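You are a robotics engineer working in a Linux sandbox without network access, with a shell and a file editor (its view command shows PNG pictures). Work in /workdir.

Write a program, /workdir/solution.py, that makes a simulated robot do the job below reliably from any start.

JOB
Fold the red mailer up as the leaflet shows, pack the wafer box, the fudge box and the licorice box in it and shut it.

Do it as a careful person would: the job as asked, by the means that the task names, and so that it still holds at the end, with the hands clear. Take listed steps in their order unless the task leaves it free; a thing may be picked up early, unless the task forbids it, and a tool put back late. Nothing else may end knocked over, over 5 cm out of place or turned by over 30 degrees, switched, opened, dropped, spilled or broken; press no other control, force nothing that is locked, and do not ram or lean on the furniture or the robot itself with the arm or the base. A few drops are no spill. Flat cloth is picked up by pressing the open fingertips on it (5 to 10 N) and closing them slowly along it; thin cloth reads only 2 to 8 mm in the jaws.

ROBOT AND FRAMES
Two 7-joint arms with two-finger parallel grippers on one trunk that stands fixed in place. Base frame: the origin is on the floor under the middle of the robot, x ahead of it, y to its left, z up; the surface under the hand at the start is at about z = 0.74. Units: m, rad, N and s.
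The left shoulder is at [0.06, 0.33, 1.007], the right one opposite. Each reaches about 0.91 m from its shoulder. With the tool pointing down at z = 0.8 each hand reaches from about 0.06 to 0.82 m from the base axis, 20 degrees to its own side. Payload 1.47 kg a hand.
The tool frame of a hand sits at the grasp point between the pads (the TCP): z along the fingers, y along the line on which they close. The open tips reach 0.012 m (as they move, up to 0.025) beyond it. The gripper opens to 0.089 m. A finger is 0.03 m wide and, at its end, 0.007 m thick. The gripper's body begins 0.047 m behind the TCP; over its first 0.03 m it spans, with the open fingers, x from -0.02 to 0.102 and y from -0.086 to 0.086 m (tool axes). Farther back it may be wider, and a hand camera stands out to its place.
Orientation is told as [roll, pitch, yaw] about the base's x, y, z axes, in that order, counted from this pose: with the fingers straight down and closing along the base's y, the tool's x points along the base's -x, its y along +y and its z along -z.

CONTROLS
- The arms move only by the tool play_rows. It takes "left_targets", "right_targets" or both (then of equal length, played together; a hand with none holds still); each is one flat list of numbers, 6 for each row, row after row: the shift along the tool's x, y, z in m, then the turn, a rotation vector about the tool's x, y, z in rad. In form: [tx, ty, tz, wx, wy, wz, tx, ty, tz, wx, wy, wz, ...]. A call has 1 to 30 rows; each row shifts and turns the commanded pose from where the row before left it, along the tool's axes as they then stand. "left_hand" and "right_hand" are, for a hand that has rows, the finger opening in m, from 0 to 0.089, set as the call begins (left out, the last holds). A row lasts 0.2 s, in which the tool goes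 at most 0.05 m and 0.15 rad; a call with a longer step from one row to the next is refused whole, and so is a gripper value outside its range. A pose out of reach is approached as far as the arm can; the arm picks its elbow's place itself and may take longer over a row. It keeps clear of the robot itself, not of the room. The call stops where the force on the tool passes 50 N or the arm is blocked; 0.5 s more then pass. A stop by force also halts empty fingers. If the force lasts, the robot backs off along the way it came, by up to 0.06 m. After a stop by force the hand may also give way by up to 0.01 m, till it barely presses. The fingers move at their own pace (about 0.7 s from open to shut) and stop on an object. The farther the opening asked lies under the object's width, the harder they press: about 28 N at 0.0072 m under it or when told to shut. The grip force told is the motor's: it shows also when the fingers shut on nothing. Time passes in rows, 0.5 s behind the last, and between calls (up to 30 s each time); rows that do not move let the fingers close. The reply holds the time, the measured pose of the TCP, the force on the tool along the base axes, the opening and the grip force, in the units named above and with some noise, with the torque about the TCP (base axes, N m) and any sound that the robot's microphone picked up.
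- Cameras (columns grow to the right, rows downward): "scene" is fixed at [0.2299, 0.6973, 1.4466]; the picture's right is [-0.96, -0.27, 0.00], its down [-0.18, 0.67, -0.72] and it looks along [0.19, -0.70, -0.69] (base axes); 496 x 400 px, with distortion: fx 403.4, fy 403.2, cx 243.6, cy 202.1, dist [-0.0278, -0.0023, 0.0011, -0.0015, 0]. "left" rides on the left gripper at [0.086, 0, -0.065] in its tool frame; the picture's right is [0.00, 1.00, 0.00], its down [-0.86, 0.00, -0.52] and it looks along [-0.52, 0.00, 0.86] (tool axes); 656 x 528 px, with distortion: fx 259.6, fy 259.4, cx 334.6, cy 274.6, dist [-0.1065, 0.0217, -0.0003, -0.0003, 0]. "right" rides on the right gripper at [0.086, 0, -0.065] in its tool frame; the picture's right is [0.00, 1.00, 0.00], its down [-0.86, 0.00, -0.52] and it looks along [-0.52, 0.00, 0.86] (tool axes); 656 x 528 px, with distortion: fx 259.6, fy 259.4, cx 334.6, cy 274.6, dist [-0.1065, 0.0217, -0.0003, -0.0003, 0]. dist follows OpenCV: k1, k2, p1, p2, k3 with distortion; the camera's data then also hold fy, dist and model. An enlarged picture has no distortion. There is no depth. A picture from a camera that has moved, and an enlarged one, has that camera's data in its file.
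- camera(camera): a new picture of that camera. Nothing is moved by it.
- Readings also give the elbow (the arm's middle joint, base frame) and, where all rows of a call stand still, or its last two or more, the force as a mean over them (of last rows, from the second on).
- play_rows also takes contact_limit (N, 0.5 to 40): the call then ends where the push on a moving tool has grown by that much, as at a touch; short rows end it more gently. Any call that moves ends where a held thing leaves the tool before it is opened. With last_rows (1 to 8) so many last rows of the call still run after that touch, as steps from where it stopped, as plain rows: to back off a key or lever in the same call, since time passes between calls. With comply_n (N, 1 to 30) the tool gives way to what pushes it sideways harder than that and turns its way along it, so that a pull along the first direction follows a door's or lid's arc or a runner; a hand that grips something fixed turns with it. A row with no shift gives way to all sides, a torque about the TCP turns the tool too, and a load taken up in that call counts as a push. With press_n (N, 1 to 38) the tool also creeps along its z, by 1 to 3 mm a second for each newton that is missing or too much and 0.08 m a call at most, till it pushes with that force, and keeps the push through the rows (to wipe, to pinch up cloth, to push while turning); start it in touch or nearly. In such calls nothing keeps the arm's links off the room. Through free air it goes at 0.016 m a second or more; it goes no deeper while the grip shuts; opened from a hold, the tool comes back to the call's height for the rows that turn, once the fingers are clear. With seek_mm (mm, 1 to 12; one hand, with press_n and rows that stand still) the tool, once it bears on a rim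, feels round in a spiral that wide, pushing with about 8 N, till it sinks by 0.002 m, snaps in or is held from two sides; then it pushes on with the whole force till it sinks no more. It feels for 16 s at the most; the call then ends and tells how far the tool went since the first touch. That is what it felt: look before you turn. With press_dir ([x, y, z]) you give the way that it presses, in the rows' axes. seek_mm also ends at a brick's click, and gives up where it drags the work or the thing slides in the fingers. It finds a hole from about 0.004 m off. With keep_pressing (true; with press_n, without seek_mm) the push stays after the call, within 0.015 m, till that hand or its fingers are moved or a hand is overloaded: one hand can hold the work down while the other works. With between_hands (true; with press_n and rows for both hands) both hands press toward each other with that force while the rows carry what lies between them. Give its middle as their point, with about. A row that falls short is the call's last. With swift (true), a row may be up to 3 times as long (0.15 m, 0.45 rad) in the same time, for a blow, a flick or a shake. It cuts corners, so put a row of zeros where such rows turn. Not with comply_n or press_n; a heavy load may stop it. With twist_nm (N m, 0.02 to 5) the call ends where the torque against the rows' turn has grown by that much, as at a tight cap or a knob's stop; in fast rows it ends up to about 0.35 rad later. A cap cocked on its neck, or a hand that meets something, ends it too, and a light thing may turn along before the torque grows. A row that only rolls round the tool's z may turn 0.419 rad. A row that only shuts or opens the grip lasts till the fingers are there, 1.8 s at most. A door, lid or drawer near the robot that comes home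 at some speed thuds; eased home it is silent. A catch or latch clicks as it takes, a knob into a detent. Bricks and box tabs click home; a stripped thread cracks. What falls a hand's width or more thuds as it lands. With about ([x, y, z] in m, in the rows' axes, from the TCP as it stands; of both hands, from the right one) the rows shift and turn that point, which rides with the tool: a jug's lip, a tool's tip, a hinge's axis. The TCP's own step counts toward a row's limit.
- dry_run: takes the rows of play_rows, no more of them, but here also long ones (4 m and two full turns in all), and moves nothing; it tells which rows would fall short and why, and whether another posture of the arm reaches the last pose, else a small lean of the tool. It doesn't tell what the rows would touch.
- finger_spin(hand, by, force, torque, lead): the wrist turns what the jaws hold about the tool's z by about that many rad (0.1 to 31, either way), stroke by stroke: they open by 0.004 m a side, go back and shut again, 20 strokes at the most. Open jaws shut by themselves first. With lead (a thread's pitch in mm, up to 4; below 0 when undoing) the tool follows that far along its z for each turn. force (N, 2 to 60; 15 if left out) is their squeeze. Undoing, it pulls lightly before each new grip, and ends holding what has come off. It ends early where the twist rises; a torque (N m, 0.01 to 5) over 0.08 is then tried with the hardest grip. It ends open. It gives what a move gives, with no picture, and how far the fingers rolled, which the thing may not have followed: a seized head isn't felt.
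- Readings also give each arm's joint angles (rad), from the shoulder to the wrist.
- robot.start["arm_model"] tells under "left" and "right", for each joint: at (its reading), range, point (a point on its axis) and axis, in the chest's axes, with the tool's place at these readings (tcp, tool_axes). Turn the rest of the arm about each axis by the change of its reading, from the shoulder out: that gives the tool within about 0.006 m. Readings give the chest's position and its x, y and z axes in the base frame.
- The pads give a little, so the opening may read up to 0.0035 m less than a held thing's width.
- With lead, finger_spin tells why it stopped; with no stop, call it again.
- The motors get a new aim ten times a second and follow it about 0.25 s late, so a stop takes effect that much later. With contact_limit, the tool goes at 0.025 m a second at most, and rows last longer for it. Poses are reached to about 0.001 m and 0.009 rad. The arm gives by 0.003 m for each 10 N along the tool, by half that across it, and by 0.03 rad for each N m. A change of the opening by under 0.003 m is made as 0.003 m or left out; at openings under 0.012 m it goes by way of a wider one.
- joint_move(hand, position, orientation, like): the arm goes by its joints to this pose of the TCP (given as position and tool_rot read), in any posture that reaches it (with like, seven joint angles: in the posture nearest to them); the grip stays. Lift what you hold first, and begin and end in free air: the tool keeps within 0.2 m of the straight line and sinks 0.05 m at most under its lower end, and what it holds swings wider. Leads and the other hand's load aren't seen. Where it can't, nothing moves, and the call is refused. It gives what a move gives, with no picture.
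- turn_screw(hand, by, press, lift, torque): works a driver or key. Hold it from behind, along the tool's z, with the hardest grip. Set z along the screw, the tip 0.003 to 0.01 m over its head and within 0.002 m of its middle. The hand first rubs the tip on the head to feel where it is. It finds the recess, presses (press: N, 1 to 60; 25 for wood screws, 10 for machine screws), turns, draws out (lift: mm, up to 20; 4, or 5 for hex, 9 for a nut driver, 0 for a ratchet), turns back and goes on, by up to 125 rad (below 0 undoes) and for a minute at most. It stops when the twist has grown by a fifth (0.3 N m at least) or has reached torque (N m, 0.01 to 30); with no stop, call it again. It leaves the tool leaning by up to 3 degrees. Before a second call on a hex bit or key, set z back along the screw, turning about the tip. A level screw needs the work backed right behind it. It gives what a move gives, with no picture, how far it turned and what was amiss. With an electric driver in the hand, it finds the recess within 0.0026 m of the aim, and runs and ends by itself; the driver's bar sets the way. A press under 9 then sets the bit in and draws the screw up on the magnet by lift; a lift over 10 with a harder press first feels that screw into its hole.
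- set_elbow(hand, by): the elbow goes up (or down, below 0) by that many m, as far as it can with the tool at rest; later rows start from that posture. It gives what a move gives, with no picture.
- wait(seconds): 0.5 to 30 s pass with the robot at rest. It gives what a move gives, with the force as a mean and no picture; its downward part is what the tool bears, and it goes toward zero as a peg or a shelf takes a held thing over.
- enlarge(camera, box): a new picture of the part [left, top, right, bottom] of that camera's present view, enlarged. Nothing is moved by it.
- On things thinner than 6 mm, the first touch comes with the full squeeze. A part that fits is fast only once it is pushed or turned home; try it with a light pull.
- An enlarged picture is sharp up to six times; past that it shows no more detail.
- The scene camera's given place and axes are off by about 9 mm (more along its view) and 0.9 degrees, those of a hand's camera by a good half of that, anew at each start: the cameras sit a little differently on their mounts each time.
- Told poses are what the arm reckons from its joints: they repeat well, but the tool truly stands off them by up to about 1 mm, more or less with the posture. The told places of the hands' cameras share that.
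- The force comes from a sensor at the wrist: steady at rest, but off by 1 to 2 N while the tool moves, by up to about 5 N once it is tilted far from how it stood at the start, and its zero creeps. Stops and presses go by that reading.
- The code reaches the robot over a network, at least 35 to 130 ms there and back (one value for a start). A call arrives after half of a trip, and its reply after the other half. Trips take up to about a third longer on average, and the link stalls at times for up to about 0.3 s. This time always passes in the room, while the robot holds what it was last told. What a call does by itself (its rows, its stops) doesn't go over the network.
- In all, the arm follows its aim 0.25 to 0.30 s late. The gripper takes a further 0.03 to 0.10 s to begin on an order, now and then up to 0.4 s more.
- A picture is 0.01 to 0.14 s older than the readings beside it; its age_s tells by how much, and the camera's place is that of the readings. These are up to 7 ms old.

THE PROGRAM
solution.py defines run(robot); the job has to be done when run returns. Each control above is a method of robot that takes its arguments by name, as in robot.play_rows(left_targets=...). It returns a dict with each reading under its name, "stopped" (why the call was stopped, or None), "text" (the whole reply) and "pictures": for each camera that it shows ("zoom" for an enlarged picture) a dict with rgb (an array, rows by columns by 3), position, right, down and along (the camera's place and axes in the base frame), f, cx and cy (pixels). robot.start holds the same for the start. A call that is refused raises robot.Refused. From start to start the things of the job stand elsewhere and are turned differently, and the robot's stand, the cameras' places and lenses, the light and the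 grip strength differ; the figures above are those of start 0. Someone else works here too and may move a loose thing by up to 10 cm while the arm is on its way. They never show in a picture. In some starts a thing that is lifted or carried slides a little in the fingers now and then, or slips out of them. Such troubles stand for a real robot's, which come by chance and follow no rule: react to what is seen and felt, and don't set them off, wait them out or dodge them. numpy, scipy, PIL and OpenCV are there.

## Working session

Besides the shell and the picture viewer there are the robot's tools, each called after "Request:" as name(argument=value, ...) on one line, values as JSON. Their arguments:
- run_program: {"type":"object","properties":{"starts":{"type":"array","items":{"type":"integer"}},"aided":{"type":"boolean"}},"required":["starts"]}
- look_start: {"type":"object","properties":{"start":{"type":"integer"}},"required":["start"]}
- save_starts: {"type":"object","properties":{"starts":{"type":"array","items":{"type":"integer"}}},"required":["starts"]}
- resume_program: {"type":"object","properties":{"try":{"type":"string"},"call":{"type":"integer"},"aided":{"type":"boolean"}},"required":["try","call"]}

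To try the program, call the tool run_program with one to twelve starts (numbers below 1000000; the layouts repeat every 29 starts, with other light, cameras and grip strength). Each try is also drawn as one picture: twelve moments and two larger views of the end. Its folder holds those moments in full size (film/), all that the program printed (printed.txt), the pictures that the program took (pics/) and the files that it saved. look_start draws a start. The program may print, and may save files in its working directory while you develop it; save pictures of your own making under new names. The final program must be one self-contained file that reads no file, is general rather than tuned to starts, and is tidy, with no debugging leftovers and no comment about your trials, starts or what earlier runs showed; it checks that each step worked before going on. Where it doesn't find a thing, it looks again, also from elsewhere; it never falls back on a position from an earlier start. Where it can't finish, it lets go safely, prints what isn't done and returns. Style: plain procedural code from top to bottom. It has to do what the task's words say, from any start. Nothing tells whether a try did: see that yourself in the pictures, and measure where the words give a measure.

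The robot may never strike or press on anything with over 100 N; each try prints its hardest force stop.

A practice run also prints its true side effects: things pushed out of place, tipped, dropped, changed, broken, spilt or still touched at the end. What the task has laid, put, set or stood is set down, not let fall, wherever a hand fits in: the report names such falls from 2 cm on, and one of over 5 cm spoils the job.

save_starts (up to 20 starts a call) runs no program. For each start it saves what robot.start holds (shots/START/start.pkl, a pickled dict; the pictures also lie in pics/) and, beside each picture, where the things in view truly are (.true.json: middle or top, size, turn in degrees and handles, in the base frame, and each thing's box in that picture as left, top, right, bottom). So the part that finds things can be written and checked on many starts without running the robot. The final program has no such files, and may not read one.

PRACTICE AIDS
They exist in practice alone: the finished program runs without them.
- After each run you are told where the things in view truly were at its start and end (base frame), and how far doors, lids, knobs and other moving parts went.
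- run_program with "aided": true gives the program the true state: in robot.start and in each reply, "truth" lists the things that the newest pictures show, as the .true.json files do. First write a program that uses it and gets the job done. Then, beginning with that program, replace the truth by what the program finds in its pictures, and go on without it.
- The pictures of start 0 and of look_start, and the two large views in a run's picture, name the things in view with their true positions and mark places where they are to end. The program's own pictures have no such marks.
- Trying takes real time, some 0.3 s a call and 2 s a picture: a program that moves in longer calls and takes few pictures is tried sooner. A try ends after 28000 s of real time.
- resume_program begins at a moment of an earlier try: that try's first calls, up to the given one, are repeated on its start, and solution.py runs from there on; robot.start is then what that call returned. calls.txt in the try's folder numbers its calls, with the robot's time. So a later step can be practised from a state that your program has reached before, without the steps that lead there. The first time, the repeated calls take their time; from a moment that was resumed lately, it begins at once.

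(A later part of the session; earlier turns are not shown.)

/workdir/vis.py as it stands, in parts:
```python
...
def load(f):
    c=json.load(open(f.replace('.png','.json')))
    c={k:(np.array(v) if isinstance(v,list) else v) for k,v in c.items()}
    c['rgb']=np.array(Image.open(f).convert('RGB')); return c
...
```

View /workdir/runs/097_start162/film.png

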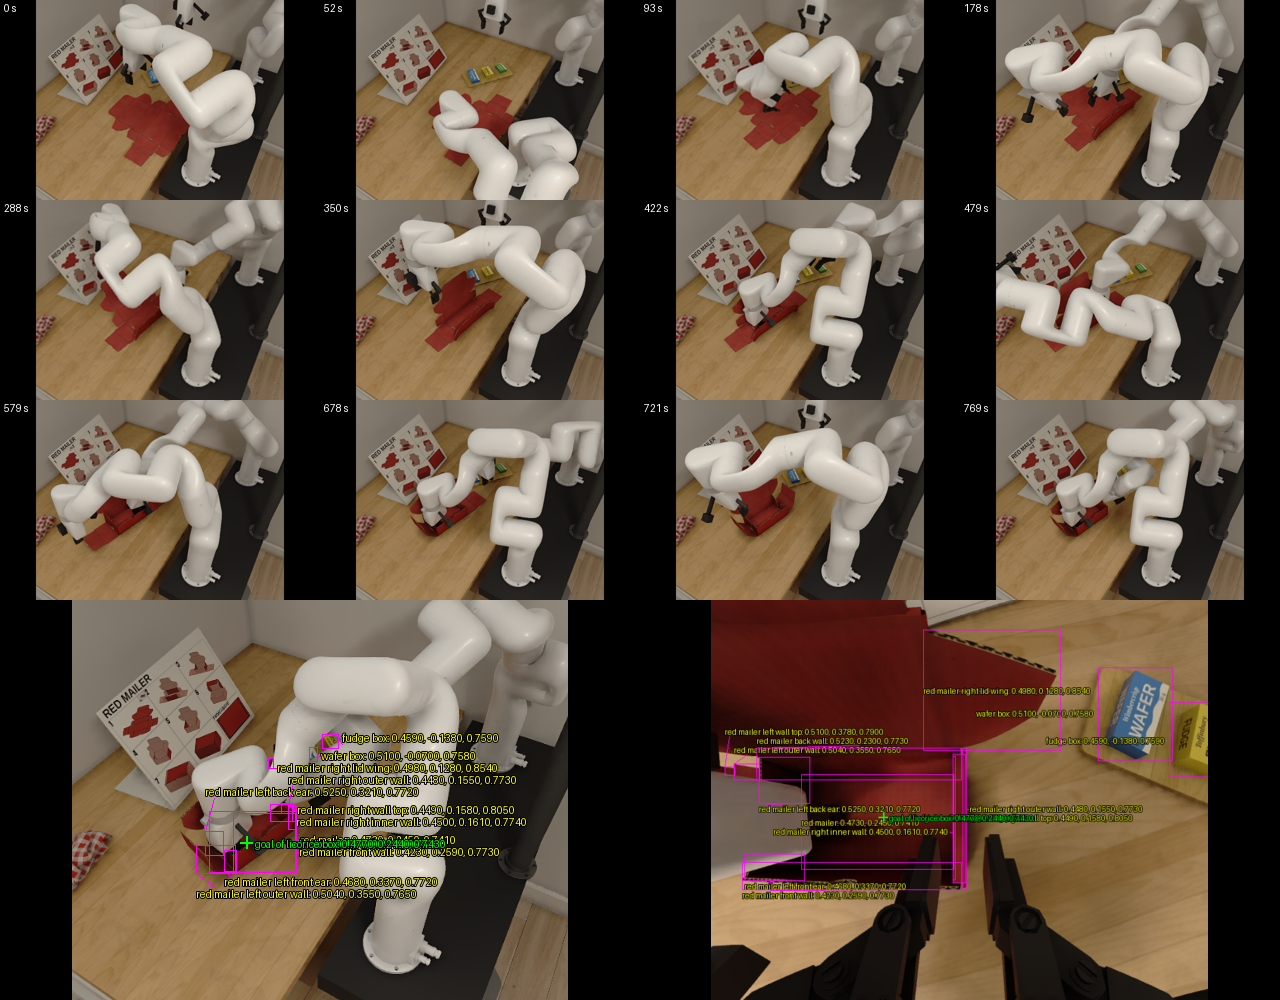

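```bash
cd /workdir && python tmp/lg.py 097:116 555 590 q | cut -c1-200; cat tmp/w3.py; cat src/b_world.py
```

```text
555 joint r n0  tip[ -53.5 -315.6  276.7] F[ 0. -0.  0.] w46 q[-0.71, -0.44, 0.87, 2.11, 0.61, 1.34, 1.54] M[499. 180.  -1.] back=89 rbe=89 lbe=89 ro=90 rt=90 lo=90 ri=89 front=89 rfe=89 lfe=89 lt=93 
556 play_ r n4  tip[ -53.5 -315.1  276.8] F[ 0. -0.  0.] w88 q[-0.71, -0.44, 0.87, 2.11, 0.61, 1.34, 1.54]  
557 camer  carry_out:job
558 camer  carry_out:job
559 camer  carry_out:job
560 play_ r n1  tip[ -53.9 -315.2  287.3] F[ 0. -0.  0.] w88 q[-0.71, -0.44, 0.86, 2.08, 0.61, 1.37, 1.54]  
561 joint r n0  tip[ -41.9 -344.3  329.4] F[ 0. -0.  1.] w88 q[-0.33, -0.19, 0.37, 1.95, 0.6, 1.52, 1.79]  
562 joint r n0  tip[ -22.  -387.3  296.8] F[0. 0. 1.] w88 q[-0.02, 0.07, -0.07, 1.8, 0.61, 1.68, 2.02]  
563 joint r n0  tip[ -13.9 -426.7  282.6] F[0. 0. 1.] w88 q[0.32, 0.29, -0.54, 1.58, 0.61, 1.92, 2.32]  
564 joint r n0  tip[ -14.3 -453.1  277.6] F[ 0. -0.  1.] w88 q[0.65, 0.53, -1.01, 1.4, 0.59, 2.11, 2.56]  
565 joint r n0  tip[ -20.9 -437.5  271.9] F[ 1. -0.  1.] w88 q[1.05, 0.8, -1.48, 1.4, 0.59, 2.13, 2.75]  
566 camer  
567 joint r n0  tip[ -17.8 -476.6  255.3] F[ 0. -0.  1.] w88 q[0.48, 0.51, -0.85, 1.45, 0.57, 2.08, 2.29]  
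568 joint r n0  tip[ -16.9 -476.3  247.7] F[0. 0. 1.] w88 q[0.36, 0.46, -0.71, 1.5, 0.58, 2.03, 2.15]  
569 joint r n0  tip[ -17.1 -468.   252.3] F[0. 0. 1.] w88 q[0.32, 0.41, -0.64, 1.54, 0.57, 1.99, 2.02]  
570 joint r n0  tip[ -17.3 -457.1  259.3] F[ 0. -0.  1.] w88 q[0.23, 0.36, -0.51, 1.56, 0.57, 1.96, 1.92]  
571 joint r n0  tip[ -17.3 -448.9  265.2] F[0. 0. 1.] w88 q[0.15, 0.32, -0.39, 1.58, 0.57, 1.94, 1.83]  
572 joint r n0  tip[ -19.  -441.8  278.9] F[0. 0. 1.] w88 q[0.12, 0.26, -0.35, 1.62, 0.59, 1.9, 1.68]  
573 joint r n0  tip[ -25.9 -439.6  314.3] F[0. 0. 1.] w88 q[0.11, 0.07, -0.33, 1.75, 0.58, 1.79, 1.25]  
574 joint r n0  tip[ -27.5 -439.6  317.4] F[ 0. -0.  1.] w88 q[0.11, 0.04, -0.33, 1.76, 0.58, 1.78, 1.2]  
575 joint r n0  tip[ -34.7 -439.3  261.2] F[0. 0. 1.] w88 q[-1.31, -0.3, 1.13, 1.99, 0.56, 1.56, 0.47]  
576 joint r n0  tip[ -47.6 -439.1  167.3] F[ 0. -0.  1.] w88 q[-1.59, -0.42, 1.51, 2.1, 0.55, 1.43, 0.22]  
577 play_ r n1  tip[ -46.3 -439.9  167.5] F[ 0. -0.  0.] w88 q[-1.58, -0.43, 1.5, 2.1, 0.55, 1.42, 0.22]  
578 camer  
579 play_ r n4  tip[ -45.3 -441.5   63.6] F[ 0. -1.  0.] w66 q[-1.86, -0.53, 1.86, 2.21, 0.71, 1.2, 0.1]  
580 camer  
581 play_ r n1  tip[ -45.  -440.7   47.8] F[0. 0. 0.] w66 q[-1.9, -0.56, 1.9, 2.21, 0.75, 1.18, 0.08]  
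582 play_ r n8 c5 tip[ -44.8 -440.5   17.7] F[ 0. -0.  1.] w66 q[-1.96, -0.62, 1.99, 2.22, 0.83, 1.14, 0.03]  
583 play_ r n6  tip[ -44.8 -440.5   17.8] F[-0. -0.  1.] w44 q[-1.96, -0.62, 1.99, 2.22, 0.82, 1.14, 0.02]  
584 play_ r n4  tip[ -45.  -440.3  127.9] F[ 0. -0.  0.] w44 q[-1.68, -0.44, 1.64, 2.15, 0.59, 1.32, 0.18]  
585 joint r n0  tip[ -20.8 -415.4  184. ] F[ 0. -1. -0.] w44 q[-1.16, -0.32, 1.25, 2.17, 0.39, 1.17, -0.3]  
586 joint r n0  tip[  -3.2 -383.   209.1] F[-0. -0. -0.] w44 q[-0.68, -0.23, 0.9, 2.19, 0.24, 1.02, -0.8]  
587 joint r n0  tip[  10.  -341.4  197.9] F[-0. -1. -1.] w44 q[-0.09, -0.12, 0.45, 2.22, 0.05, 0.86, -1.29]  
588 joint r n0  tip[  11.  -289.1  163.5] F[ 0. -0. -1.] w44 q[0.26, -0.02, 0.23, 2.25, -0.12, 0.7, -1.79]  
589 joint r n0  tip[  -1.8 -231.1  124.2] F[-0. -1. -1.] w44 q[0.88, 0.09, -0.26, 2.26, -0.31, 0.56, -2.26]  
590 camer  put_in:put_in
import sys,pickle,glob,numpy as np
sys.path.insert(0,'/workdir')
from off import *
np.set_printoptions(precision=2,suppress=True,linewidth=220)
S['arm_model']=ARM; S['chest']=np.array([0,0,1007.])-TABLE
for a in sys.argv[1:]:
    run,st,c=a.split(':'); L=pickle.load(open('/workdir/runs/%s_start%s/log.pkl'%(run,st),'rb')); c=int(c); print(a)
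    for i in range(c-4,c+1):
        n,k,r,p,tag=L[i]
        if 'right_joint angles' not in r or not('right_targets' in k or k.get('hand')=='right'): continue
        J=np.array([r['right_joint angles']]); P,A,tcp,R=arm_chain(RIGHT,J)
        print('  ',i+1,n[:5],'tcp',tcp[0].round(0),'z',R[0][:,2],'elbow',P[0,3].round(0),'wrist',P[0,4].round(0),'bulge %.0f'%(P[0,3,1]-125*abs(A[0,3,1])-45),J[0])


# ---------------------------------------------------------------- the boxes and the table

BOXES = {'licorice': dict(size=(60, 40, 18), tint=(-0.56, 0.2)),
         'fudge': dict(size=(70, 44, 20), tint=(-0.08, 0.8)),
         'wafer': dict(size=(95, 44, 18), tint=(-0.52, -0.63))}


def from_above(shot, image, xs, ys, z=0):
    """The image laid out on a level plane: a row for each y and a column for each x."""
    return pixel_values(image, project(shot, np.stack(np.broadcast_arrays(xs, ys[:, None], z), -1)))


def box_votes(shot, name):
    """Where a picture has this box's own colour, and how much more each pixel is like its print than like other things."""
    logs = np.log(shot['rgb'] + 6)
    tints = logs[..., :2] - logs[..., 1:]
    tints = tints - np.median(tints[shot['wood']], axis=0)
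    white, table, board = np.array([(-0.16, -0.32), (0, 0), (-0.03, 0.18)])
    off = lambda tint: np.linalg.norm((tints - tint) * (2.5, 1), axis=2)
    blend = lambda tint: np.clip((tints - white) @ (tint - white) / np.sum((tint - white) ** 2), 0, 1.3)
    off_print = {key: off(white + blend(box['tint'])[..., None] * (box['tint'] - white)) for key, box in BOXES.items()}
    off_rest = np.min([off(table), off(board)] + [off_print[key] + 0.15 for key in BOXES], axis=0)
    likeness = np.clip((off_rest - off_print[name]) / 0.1 + 0.15, -0.3, 1)
    likeness[shot['card'] | (shot['rgb'][..., 0] < 60) & (blend(BOXES[name]['tint']) < 0.3)] = -0.3
    return (np.linalg.norm(tints - BOXES[name]['tint'], axis=2) < 0.35) & ~shot['card'], likeness


def box_mask(shot, box):
    """A box is given as its middle, its yaw and its length, width and height as it lies."""
    corners = np.array([[u, v, z] for u in (-0.5, 0.5) for v in (-0.5, 0.5) for z in (-0.5, 0.5)]) * box[4:]
    outline = cv2.convexHull((16 * project(shot, corners @ turn(z=box[3]).T + box[:3])).astype(np.int32))
    return cv2.fillConvexPoly(np.zeros(shot['card'].shape, np.uint8), outline, 1, shift=4) > 0


def by_mailer(box):
    """The u and v of a box, and whether that is inside the mailer's walls."""
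    u, v, _ = to_mailer((box[:3], DOWN))[0]
    return np.array([u, v]), abs(u) < 52 and abs(v) < 90


def find_box(shots, name, on_edge=False):
    """A box that lies on the board, the table, the mailer's floor or another box; None if the pictures do not show it."""
    votes = [box_votes(shot, name) for shot in shots]
    xs, ys = np.arange(S['table'][0], 950, 4), np.arange(-560, 500, 4)
    seen = [cv2.blur(from_above(shot, own.astype(np.float32), xs, ys, 22), (11, 11))
            for shot, (own, _) in zip(shots, votes)]
    row, column = np.unravel_index(np.argmax(sum(seen)), seen[0].shape)
    views = [(shot, likeness) for shot, (_, likeness), share in zip(shots, votes, seen) if share[row, column] > 0.15]
    if not views:
        return None
    score = lambda box: sum(likeness[box_mask(shot, box)].sum() for shot, likeness in views)
    x, y, (length, width, height) = xs[column], ys[row], BOXES[name]['size']
    floors = {3: 1, 23: 1} if by_mailer(np.array([x, y, 0]))[1] else {9: 1, 0: 0.97, 28: 0.94}
    sizes = {(length, width, height): 1, (length, height, width): 0.9 * on_edge, (width, height, length): 0.85 * on_edge}
    fits = []
    for floor, size in [(floor, size) for floor in floors for size in sizes if sizes[size]]:
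        box = max((np.array([x + dx, y + dy, floor + size[2] / 2, yaw, *size])
                   for yaw in range(0, 180, 15) for dx in (-9, 0, 9) for dy in (-9, 0, 9)), key=score)
        for step in (6, 6, 4, 4, 2, 2, 2, 1, 1, 1, 0.5, 0.5):
            for way in (np.eye(7)[3], *np.pad(turn(z=box[3]).T[:2], ((0, 0), (0, 4)))):
                box = max((box, box + step * way, box - step * way), key=score)
        fits.append((score(box) * floors[floor] * sizes[size], box))
    best, box = max(fits, key=lambda fit: fit[0])
    return box if best > 0.3 * sum(box_mask(shot, box).sum() for shot, _ in views) else None


def crowded(shot, box):
    """Whether a picture from above shows another box where a finger has to go beside this one."""
    strips = [[along, side * (box[5] / 2 + out), 0]
              for along in range(-20, 21, 4) for side in (-1, 1) for out in range(9, 28, 3)]
    pixels = project(shot, np.array(strips) @ turn(z=box[3]).T + [box[0], box[1], 25])
    return max(np.mean(pixel_values(box_votes(shot, name)[1], pixels) > 0.5) for name in BOXES) > 0.07


def table_limits(shots):
    """The x of the table's near edge, and of the nearest thing that stands behind the mailer."""
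    xs, ys = np.arange(60, 1000, 3), np.arange(-300, 500, 6)
    contrast, blocked = np.zeros(len(xs)), 0
    for shot in shots:
        colours, wood = from_above(shot, shot['rgb'], xs, ys), from_above(shot, shot['wood'], xs, ys)
        change = np.linalg.norm(np.roll(np.log(colours + 6), -2, 1) - np.roll(np.log(colours + 6), 2, 1), axis=2)
        mailer = from_above(shot, silhouette(shot, S['place'], S['fold']), xs, ys) > 0
        usable = np.roll(wood, -2, 1) & np.roll((colours[..., 0] > 0) & ~mailer, 6, 1)
        contrast += np.tanh([3 * np.median(change[rows, k]) if rows.sum() > 25 else 0
                             for k, rows in enumerate(usable.T)]) ** 2
        blocked = blocked + np.where(wood | mailer, -1, colours[..., 0] > 45)
    blocked = cv2.erode((blocked > 0).astype(np.uint8), np.ones((5, 5)))[(ys > 60) & (ys < 340)].any(0)
    behind = xs[blocked & (xs > S['place'][0] + 100)]
    return xs[np.argmax(contrast * (xs < S['place'][0] - 40))], np.min(behind, initial=1000) - 6


# ---------------------------------------------------------------- looking

def look(hand, *creases):
    """See where the mailer lies and how the named creases stand, with every camera that has a view."""
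    shots = [take(camera) for camera in CAMERAS if camera in ('scene', hand) or measured(camera)[0][2] > 230]
    S['held at'] = {side: measured(side)[0] for side in SIDE}
    if not locate(shots, creases):
        raise RuntimeError('the mailer was lost from sight')
    return shots


def look_round(creases):
    """Look with both hands parked. If that does not show the mailer, look from elsewhere and doubt every crease."""
    shots = [take(camera) for camera in CAMERAS]
    for hand, yaw in ((LEFT, 20), (RIGHT, -20), (LEFT, -60), (None, 0)):
        if locate(shots, creases):
            return
        if hand:
            swing_to(hand, [to_mailer(viewpoint(S['place'], yaw, 20, 470))])
            shots, creases = shots + [take(hand)], [name for name in PANELS if name != 'floor']
            withdraw(hand)
    raise RuntimeError('the mailer was not found again')


def ear_angle(shot, name):
    """The angle of an ear that is folded in: its top edge shows as a striped line on red. Else that of one that is not."""
    card = shot['card'].astype(np.uint8)
    stripe = cv2.dilate(cv2.morphologyEx(card, cv2.MORPH_BLACKHAT, np.ones((11, 11))), np.ones((3, 3)))
    edge = {name: np.linspace([*PANELS[name][3][4], 0], [*PANELS[name][3][5], 0], 12)}
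    edge[name] = np.concatenate([edge[name], np.linspace([*PANELS[name][3][3], 0], [*PANELS[name][3][4], 0], 12)])
    pixels = lambda angle: project(shot, on_panels(edge, S['place'], dict(S['fold'], **{name: angle})))
    shares = {angle: pixel_values(stripe, pixels(angle)).mean() for angle in range(60, 125, 3)}
    S['debug'] = max(shares.values())
    return max(shares, key=shares.get) if max(shares.values()) > 0.45 else -10


def viewpoint(target, yaw, tilt, distance):
    """The hand's pose (world frame) in which its camera looks at this x and y of the table, tilted toward `yaw`."""
    rotation = turn(z=yaw) @ aim(0, 31 - tilt)
    return np.array([target[0], target[1], 0]) - rotation @ (distance * np.array([-0.52, 0, 0.86]) + [86, 0, -65]), rotation


def seek_box(name):
    """Look straight down on a box: where it was last, else in the mailer and here and there on the table."""
    near = S['table'][0]
    spots = [S['place'][:2], (near + 150, -100), (near + 150, -300), (near + 330, -220)]
    spots[:0] = [S['boxes'][name][:2]] if name in S['boxes'] else []
    for _ in range(8):
        if not spots:
            break
        spot = spots.pop(0)
        pose = max((viewpoint(spot, yaw, 0, 390) for yaw in (180, -90, 0)), key=lambda pose: best_posture(RIGHT, [pose])[1])
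        rise(RIGHT)
        swing_to(RIGHT, [to_mailer(pose)])
        shot = take(RIGHT)
        box = find_box([shot], name, on_edge=True)
        if box is not None:
            S['boxes'][name] = box
            if np.linalg.norm(box[:2] - spot) < 35:
                return shot
            spots.insert(0, box[:2])
    raise RuntimeError(f'the {name} box was not seen')


def survey():
    """Find the flat mailer, look at it from all sides to learn how the cameras sit, and find the other things."""
    shots = [prepare(camera, picture) for camera, picture in S['robot'].start['pictures'].items()]
    for _ in range(4):
        place = search(shots, S['fold'], np.arange(200, 800, 20), np.arange(-200, 450, 20), np.arange(-180, 180, 8))
        S['mount'] = {camera: np.zeros(6) for camera in CAMERAS}
        S['place'], _, fitting = refine(shots, place, S['fold'], {}, CAMERAS)
        middle, views, overviews = to_world(([60, 0, 0], DOWN))[0], [], []
        for hand in (LEFT, RIGHT) if sum(fitting) > 200 else ():
            withdraw(OTHER[hand])
            poses = [viewpoint(middle, SIDE[hand] * yaw, tilt, distance) for yaw, tilt, distance in (
                (20, 25, 310), (-90, 25, 330), (180, 35, 280), (90, 30, 300), (-40, 45, 390), (-80, 45, 390))]
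            poses = [pose for pose in poses if np.linalg.norm((pose[0] - measured(OTHER[hand])[0])[:2]) > 190]
            for pose in [pose for pose in poses if best_posture(hand, [pose])[1] > 0.2][:4]:
                swing_to(hand, [to_mailer(pose)])
                views.append(take(hand))
                overviews += [take('scene')] if hand == LEFT else []
        withdraw(RIGHT)
        withdraw(LEFT)
        overview = max(overviews + [take('scene')], key=lambda shot: shot['card'].sum())
        shots = [overview, take(LEFT), take(RIGHT)]
        S['place'], _, fitting = refine(shots + views, S['place'], S['fold'], {}, CAMERAS)
        if views and min(fitting[1:]) > 60:
            S['table'] = table_limits(views + shots)
            boxes = {name: find_box(views[-2:] + shots, name) for name in BOXES}
            S['boxes'] = {name: box for name, box in boxes.items() if box is not None}
            return
    raise RuntimeError('the flat mailer was not found')
```

```bash
cd /workdir && python tmp/w3.py 097:116:564 097:116:569 097:116:575 097:116:612 097:116:617 097:116:622 097:116:627; python - <<'E'
import pickle,numpy as np
L=pickle.load(open('/workdir/runs/097_start116/log.pkl','rb'))
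for c in list(range(560,577))+list(range(608,626)):
    n,k,r,p,tag=L[c-1]
    if n=='joint_move': print(c,np.round(k['position'],3),np.round(k['orientation'],2),np.round(k['like'],2), r['stopped'] and 'STOP')
E
```

```text
097:116:564
   561 joint tcp [ 454. -175.  350.] z [-0.13  0.51 -0.85] elbow [  59. -310.  564.] wrist [ 410. -299.  572.] bulge -480 [-0.33 -0.19  0.37  1.95  0.6   1.52  1.79]
   562 joint tcp [ 478. -222.  314.] z [-0.3   0.6  -0.75] elbow [ 132. -335.  556.] wrist [ 481. -367.  528.] bulge -505 [-0.02  0.07 -0.07  1.8   0.61  1.68  2.02]
   563 joint tcp [ 488. -260.  300.] z [-0.44  0.53 -0.72] elbow [ 189. -316.  535.] wrist [ 533. -388.  520.] bulge -482 [ 0.32  0.29 -0.54  1.58  0.61  1.93  2.32]
   564 joint tcp [ 490. -282.  296.] z [-0.53  0.33 -0.78] elbow [ 223. -261.  506.] wrist [ 562. -347.  535.] bulge -415 [ 0.65  0.53 -1.01  1.4   0.59  2.11  2.56]
   565 joint tcp [ 483. -257.  293.] z [-0.51 -0.   -0.86] elbow [ 211. -171.  468.] wrist [ 550. -228.  540.] bulge -297 [ 1.05  0.8  -1.48  1.4   0.59  2.13  2.75]
097:116:569
   567 joint tcp [ 486. -306.  273.] z [-0.55  0.4  -0.73] elbow [ 231. -284.  506.] wrist [ 566. -389.  504.] bulge -441 [ 0.48  0.51 -0.85  1.45  0.57  2.08  2.29]
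   568 joint tcp [ 487. -307.  265.] z [-0.53  0.47 -0.71] elbow [ 227. -303.  512.] wrist [ 561. -410.  490.] bulge -462 [ 0.36  0.46 -0.71  1.5   0.58  2.03  2.15]
   569 joint tcp [ 486. -300.  269.] z [-0.5   0.49 -0.71] elbow [ 217. -311.  519.] wrist [ 552. -411.  493.] bulge -473 [ 0.32  0.41 -0.64  1.54  0.57  1.99  2.02]
   570 joint tcp [ 486. -290.  276.] z [-0.49  0.52 -0.7 ] elbow [ 209. -321.  525.] wrist [ 547. -412.  496.] bulge -485 [ 0.23  0.36 -0.51  1.56  0.57  1.97  1.93]
097:116:575
   572 joint tcp [ 483. -276.  295.] z [-0.43  0.57 -0.7 ] elbow [ 185. -333.  537.] wrist [ 526. -413.  510.] bulge -500 [ 0.12  0.26 -0.35  1.62  0.59  1.9   1.68]
   573 joint tcp [ 473. -274.  332.] z [-0.29  0.59 -0.75] elbow [ 131. -339.  556.] wrist [ 474. -414.  549.] bulge -506 [ 0.11  0.07 -0.33  1.75  0.58  1.79  1.25]
   574 joint tcp [ 471. -274.  336.] z [-0.27  0.59 -0.76] elbow [ 124. -340.  557.] wrist [ 468. -414.  553.] bulge -507 [ 0.11  0.04 -0.33  1.76  0.58  1.77  1.2 ]
   575 joint tcp [ 461. -267.  284.] z [-0.17  0.34 -0.93] elbow [  89. -254.  553.] wrist [ 431. -329.  532.] bulge -417 [-1.31 -0.3   1.13  1.99  0.56  1.56  0.47]
   576 joint tcp [ 450. -262.  190.] z [-0.27  0.16 -0.95] elbow [ 114. -213.  535.] wrist [ 448. -280.  448.] bulge -372 [-1.59 -0.42  1.51  2.1   0.55  1.43  0.22]
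097:116:612
   609 joint tcp [ 444. -180.  340.] z [-0.1   0.44 -0.89] elbow [  42. -304.  563.] wrist [ 393. -286.  569.] bulge -473 [-0.32 -0.25  0.38  2.01  0.55  1.48  1.79]
   610 joint tcp [ 453. -227.  306.] z [-0.27  0.49 -0.83] elbow [  97. -332.  562.] wrist [ 447. -346.  535.] bulge -502 [-0.03 -0.05 -0.01  1.92  0.5   1.6   2.02]
   611 joint tcp [ 454. -272.  300.] z [-0.42  0.42 -0.8 ] elbow [ 143. -326.  553.] wrist [ 491. -372.  534.] bulge -495 [ 0.33  0.11 -0.46  1.75  0.43  1.81  2.31]
   612 joint tcp [ 446. -315.  297.] z [-0.52  0.25 -0.82] elbow [ 169. -291.  541.] wrist [ 513. -363.  541.] bulge -455 [ 0.72  0.27 -0.94  1.63  0.34  1.96  2.56]
   613 joint tcp [ 437. -334.  293.] z [-0.51  0.   -0.86] elbow [ 166. -209.  517.] wrist [ 503. -304.  540.] bulge -356 [ 1.18  0.54 -1.51  1.68  0.33  1.94  2.73]
097:116:617
   615 joint tcp [ 432. -342.  226.] z [-0.54  0.35 -0.77] elbow [ 184. -297.  536.] wrist [ 509. -409.  463.] bulge -459 [ 0.58  0.31 -0.88  1.8   0.39  1.83  2.12]
   616 joint tcp [ 438. -324.  233.] z [-0.51  0.4  -0.76] elbow [ 175. -317.  541.] wrist [ 505. -410.  467.] bulge -482 [ 0.39  0.24 -0.65  1.81  0.4   1.81  1.93]
   617 joint tcp [ 439. -312.  239.] z [-0.49  0.44 -0.75] elbow [ 167. -326.  545.] wrist [ 500. -410.  470.] bulge -492 [ 0.28  0.2  -0.51  1.83  0.41  1.79  1.8 ]
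   618 joint tcp [ 439. -305.  245.] z [-0.47  0.46 -0.75] elbow [ 159. -332.  548.] wrist [ 494. -410.  475.] bulge -499 [ 0.18  0.17 -0.4   1.85  0.42  1.77  1.71]
097:116:622
   619 joint tcp [ 439. -296.  254.] z [-0.43  0.5  -0.76] elbow [ 143. -340.  553.] wrist [ 480. -410.  482.] bulge -508 [ 0.    0.11 -0.2   1.89  0.44  1.73  1.52]
   620 joint tcp [ 437. -294.  257.] z [-0.41  0.51 -0.76] elbow [ 138. -341.  554.] wrist [ 475. -411.  484.] bulge -508 [-0.    0.09 -0.2   1.9   0.45  1.72  1.46]
   621 joint tcp [ 437. -293.  263.] z [-0.4   0.51 -0.76] elbow [ 135. -341.  555.] wrist [ 472. -411.  490.] bulge -508 [-0.    0.08 -0.2   1.9   0.45  1.73  1.43]
   622 joint tcp [ 436. -291.  267.] z [-0.38  0.52 -0.76] elbow [ 128. -341.  557.] wrist [ 466. -411.  494.] bulge -508 [-0.01  0.06 -0.2   1.92  0.46  1.72  1.36]
   623 joint tcp [ 435. -290.  269.] z [-0.38  0.52 -0.76] elbow [ 125. -341.  557.] wrist [ 463. -410.  495.] bulge -508 [-0.01  0.04 -0.2   1.93  0.47  1.71  1.33]
097:116:627
   624 joint tcp [ 435. -290.  273.] z [-0.36  0.53 -0.77] elbow [ 120. -341.  558.] wrist [ 459. -411.  500.] bulge -508 [-0.01  0.03 -0.2   1.93  0.47  1.71  1.28]
   625 joint tcp [ 435. -289.  278.] z [-0.33  0.54 -0.78] elbow [ 111. -341.  560.] wrist [ 450. -412.  504.] bulge -508 [-0.01 -0.   -0.2   1.96  0.48  1.69  1.21]
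   626 play_ tcp [ 438. -289.  279.] z [-0.33  0.54 -0.77] elbow [ 115. -341.  559.] wrist [ 454. -412.  505.] bulge -508 [-0.01  0.01 -0.2   1.94  0.48  1.69  1.21]
   627 play_ tcp [ 458. -288.  286.] z [-0.34  0.54 -0.77] elbow [ 132. -341.  556.] wrist [ 474. -411.  512.] bulge -508 [-0.01  0.07 -0.19  1.85  0.49  1.72  1.22]
   628 play_ tcp [ 461. -288.  287.] z [-0.33  0.54 -0.77] elbow [ 135. -341.  555.] wrist [ 476. -412.  513.] bulge -508 [-0.01  0.08 -0.19  1.83  0.5   1.72  1.22]
561 [ 0.454 -0.176  1.09 ] [ 0.3  -0.47  1.23] [-0.36 -0.19  0.39  1.95  0.61  1.52  1.78] None
562 [ 0.477 -0.221  1.055] [ 0.66 -0.33  0.86] [ 0.    0.06 -0.09  1.81  0.61  1.68  2.02] None
563 [ 0.489 -0.259  1.039] [0.76 0.06 0.63] [ 0.35  0.32 -0.56  1.67  0.61  1.83  2.26] None
564 [ 0.49  -0.281  1.036] [0.53 0.44 0.4 ] [ 0.7   0.57 -1.03  1.53  0.61  1.99  2.5 ] None
565 [ 0.483 -0.257  1.032] [0.   0.54 0.  ] [ 1.05  0.82 -1.5   1.4   0.62  2.14  2.73] None
567 [ 0.486 -0.306  1.012] [0.69 0.3  0.6 ] [ 0.53  0.54 -0.88  1.54  0.59  1.99  2.24] None
568 [ 0.484 -0.302  1.003] [ 0.77 -0.35  0.93] [ 0.    0.29 -0.29  1.68  0.59  1.85  1.73] STOP
569 [ 0.473 -0.279  1.058] [ 0.25 -0.68  1.56] [ 0.    0.04 -0.22  1.82  0.58  1.72  1.22] STOP
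570 [ 0.463 -0.262  1.051] [-0.14 -0.47  2.2 ] [-1.06 -0.21  0.9   1.96  0.58  1.58  0.71] STOP
571 [ 0.451 -0.263  0.93 ] [ 0.   -0.31  2.59] [-1.59 -0.46  1.5   2.1   0.58  1.44  0.2 ] STOP
572 [ 0.48  -0.278  1.053] [ 0.56 -0.55  1.25] [ 0.    0.17 -0.21  1.68  0.57  1.84  1.51] STOP
573 [ 0.47  -0.274  1.081] [ 0.17 -0.68  1.7 ] [ 0.    0.01 -0.18  1.79  0.58  1.74  1.18] STOP
574 [ 0.463 -0.27   1.075] [-0.11 -0.54  2.1 ] [-0.89 -0.15  0.74  1.89  0.58  1.64  0.85] STOP
575 [ 0.461 -0.266  1.024] [-0.13 -0.36  2.37] [-1.24 -0.3   1.12  1.99  0.58  1.54  0.53] None
576 [ 0.451 -0.263  0.93 ] [ 0.   -0.31  2.59] [-1.59 -0.46  1.5   2.1   0.58  1.44  0.2 ] None
609 [ 0.444 -0.18   1.08 ] [ 0.23 -0.41  1.27] [-0.33 -0.25  0.39  2.    0.55  1.48  1.78] None
610 [ 0.453 -0.227  1.046] [ 0.53 -0.28  0.94] [ 0.   -0.05 -0.04  1.92  0.5   1.6   2.02] None
611 [ 0.454 -0.272  1.039] [0.64 0.07 0.7 ] [ 0.42  0.14 -0.56  1.84  0.44  1.71  2.26] None
612 [ 0.446 -0.314  1.036] [0.46 0.43 0.43] [ 0.8   0.34 -1.03  1.76  0.39  1.83  2.49] None
613 [ 0.437 -0.334  1.032] [0.   0.54 0.  ] [ 1.18  0.54 -1.5   1.68  0.33  1.94  2.73] None
615 [ 0.406 -0.334  0.909] [ 0.   -0.31  2.51] [-1.75 -0.55  1.5   2.2   0.64  1.43  0.01] STOP
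616 [ 0.436 -0.341  0.986] [ 0.68 -0.26  0.98] [ 0.11  0.14 -0.41  1.88  0.44  1.75  1.7 ] STOP
617 [ 0.438 -0.339  1.026] [ 0.35 -0.58  1.41] [-0.35 -0.03  0.07  1.96  0.49  1.67  1.28] STOP
618 [ 0.439 -0.338  1.04 ] [-0.03 -0.53  1.92] [-0.82 -0.21  0.55  2.04  0.54  1.59  0.86] STOP
619 [ 0.442 -0.336  0.997] [-0.11 -0.35  2.27] [-1.28 -0.38  1.02  2.12  0.59  1.51  0.43] STOP
620 [ 0.406 -0.334  0.909] [ 0.   -0.31  2.51] [-1.75 -0.55  1.5   2.2   0.64  1.43  0.01] STOP
621 [ 0.438 -0.302  1.06 ] [ 0.27 -0.6   1.6 ] [-0.35 -0.04  0.14  1.96  0.49  1.66  1.17] STOP
622 [ 0.438 -0.31   1.042] [-0.01 -0.55  1.95] [-0.7  -0.17  0.48  2.02  0.53  1.61  0.88] STOP
623 [ 0.44  -0.318  1.024] [-0.12 -0.42  2.2 ] [-1.05 -0.29  0.82  2.08  0.56  1.55  0.59] STOP
624 [ 0.441 -0.326  1.007] [-0.09 -0.32  2.38] [-1.4  -0.42  1.16  2.14  0.6   1.49  0.3 ] STOP
625 [ 0.406 -0.334  0.909] [ 0.   -0.31  2.51] [-1.75 -0.55  1.5   2.2   0.64  1.43  0.01] STOP
```

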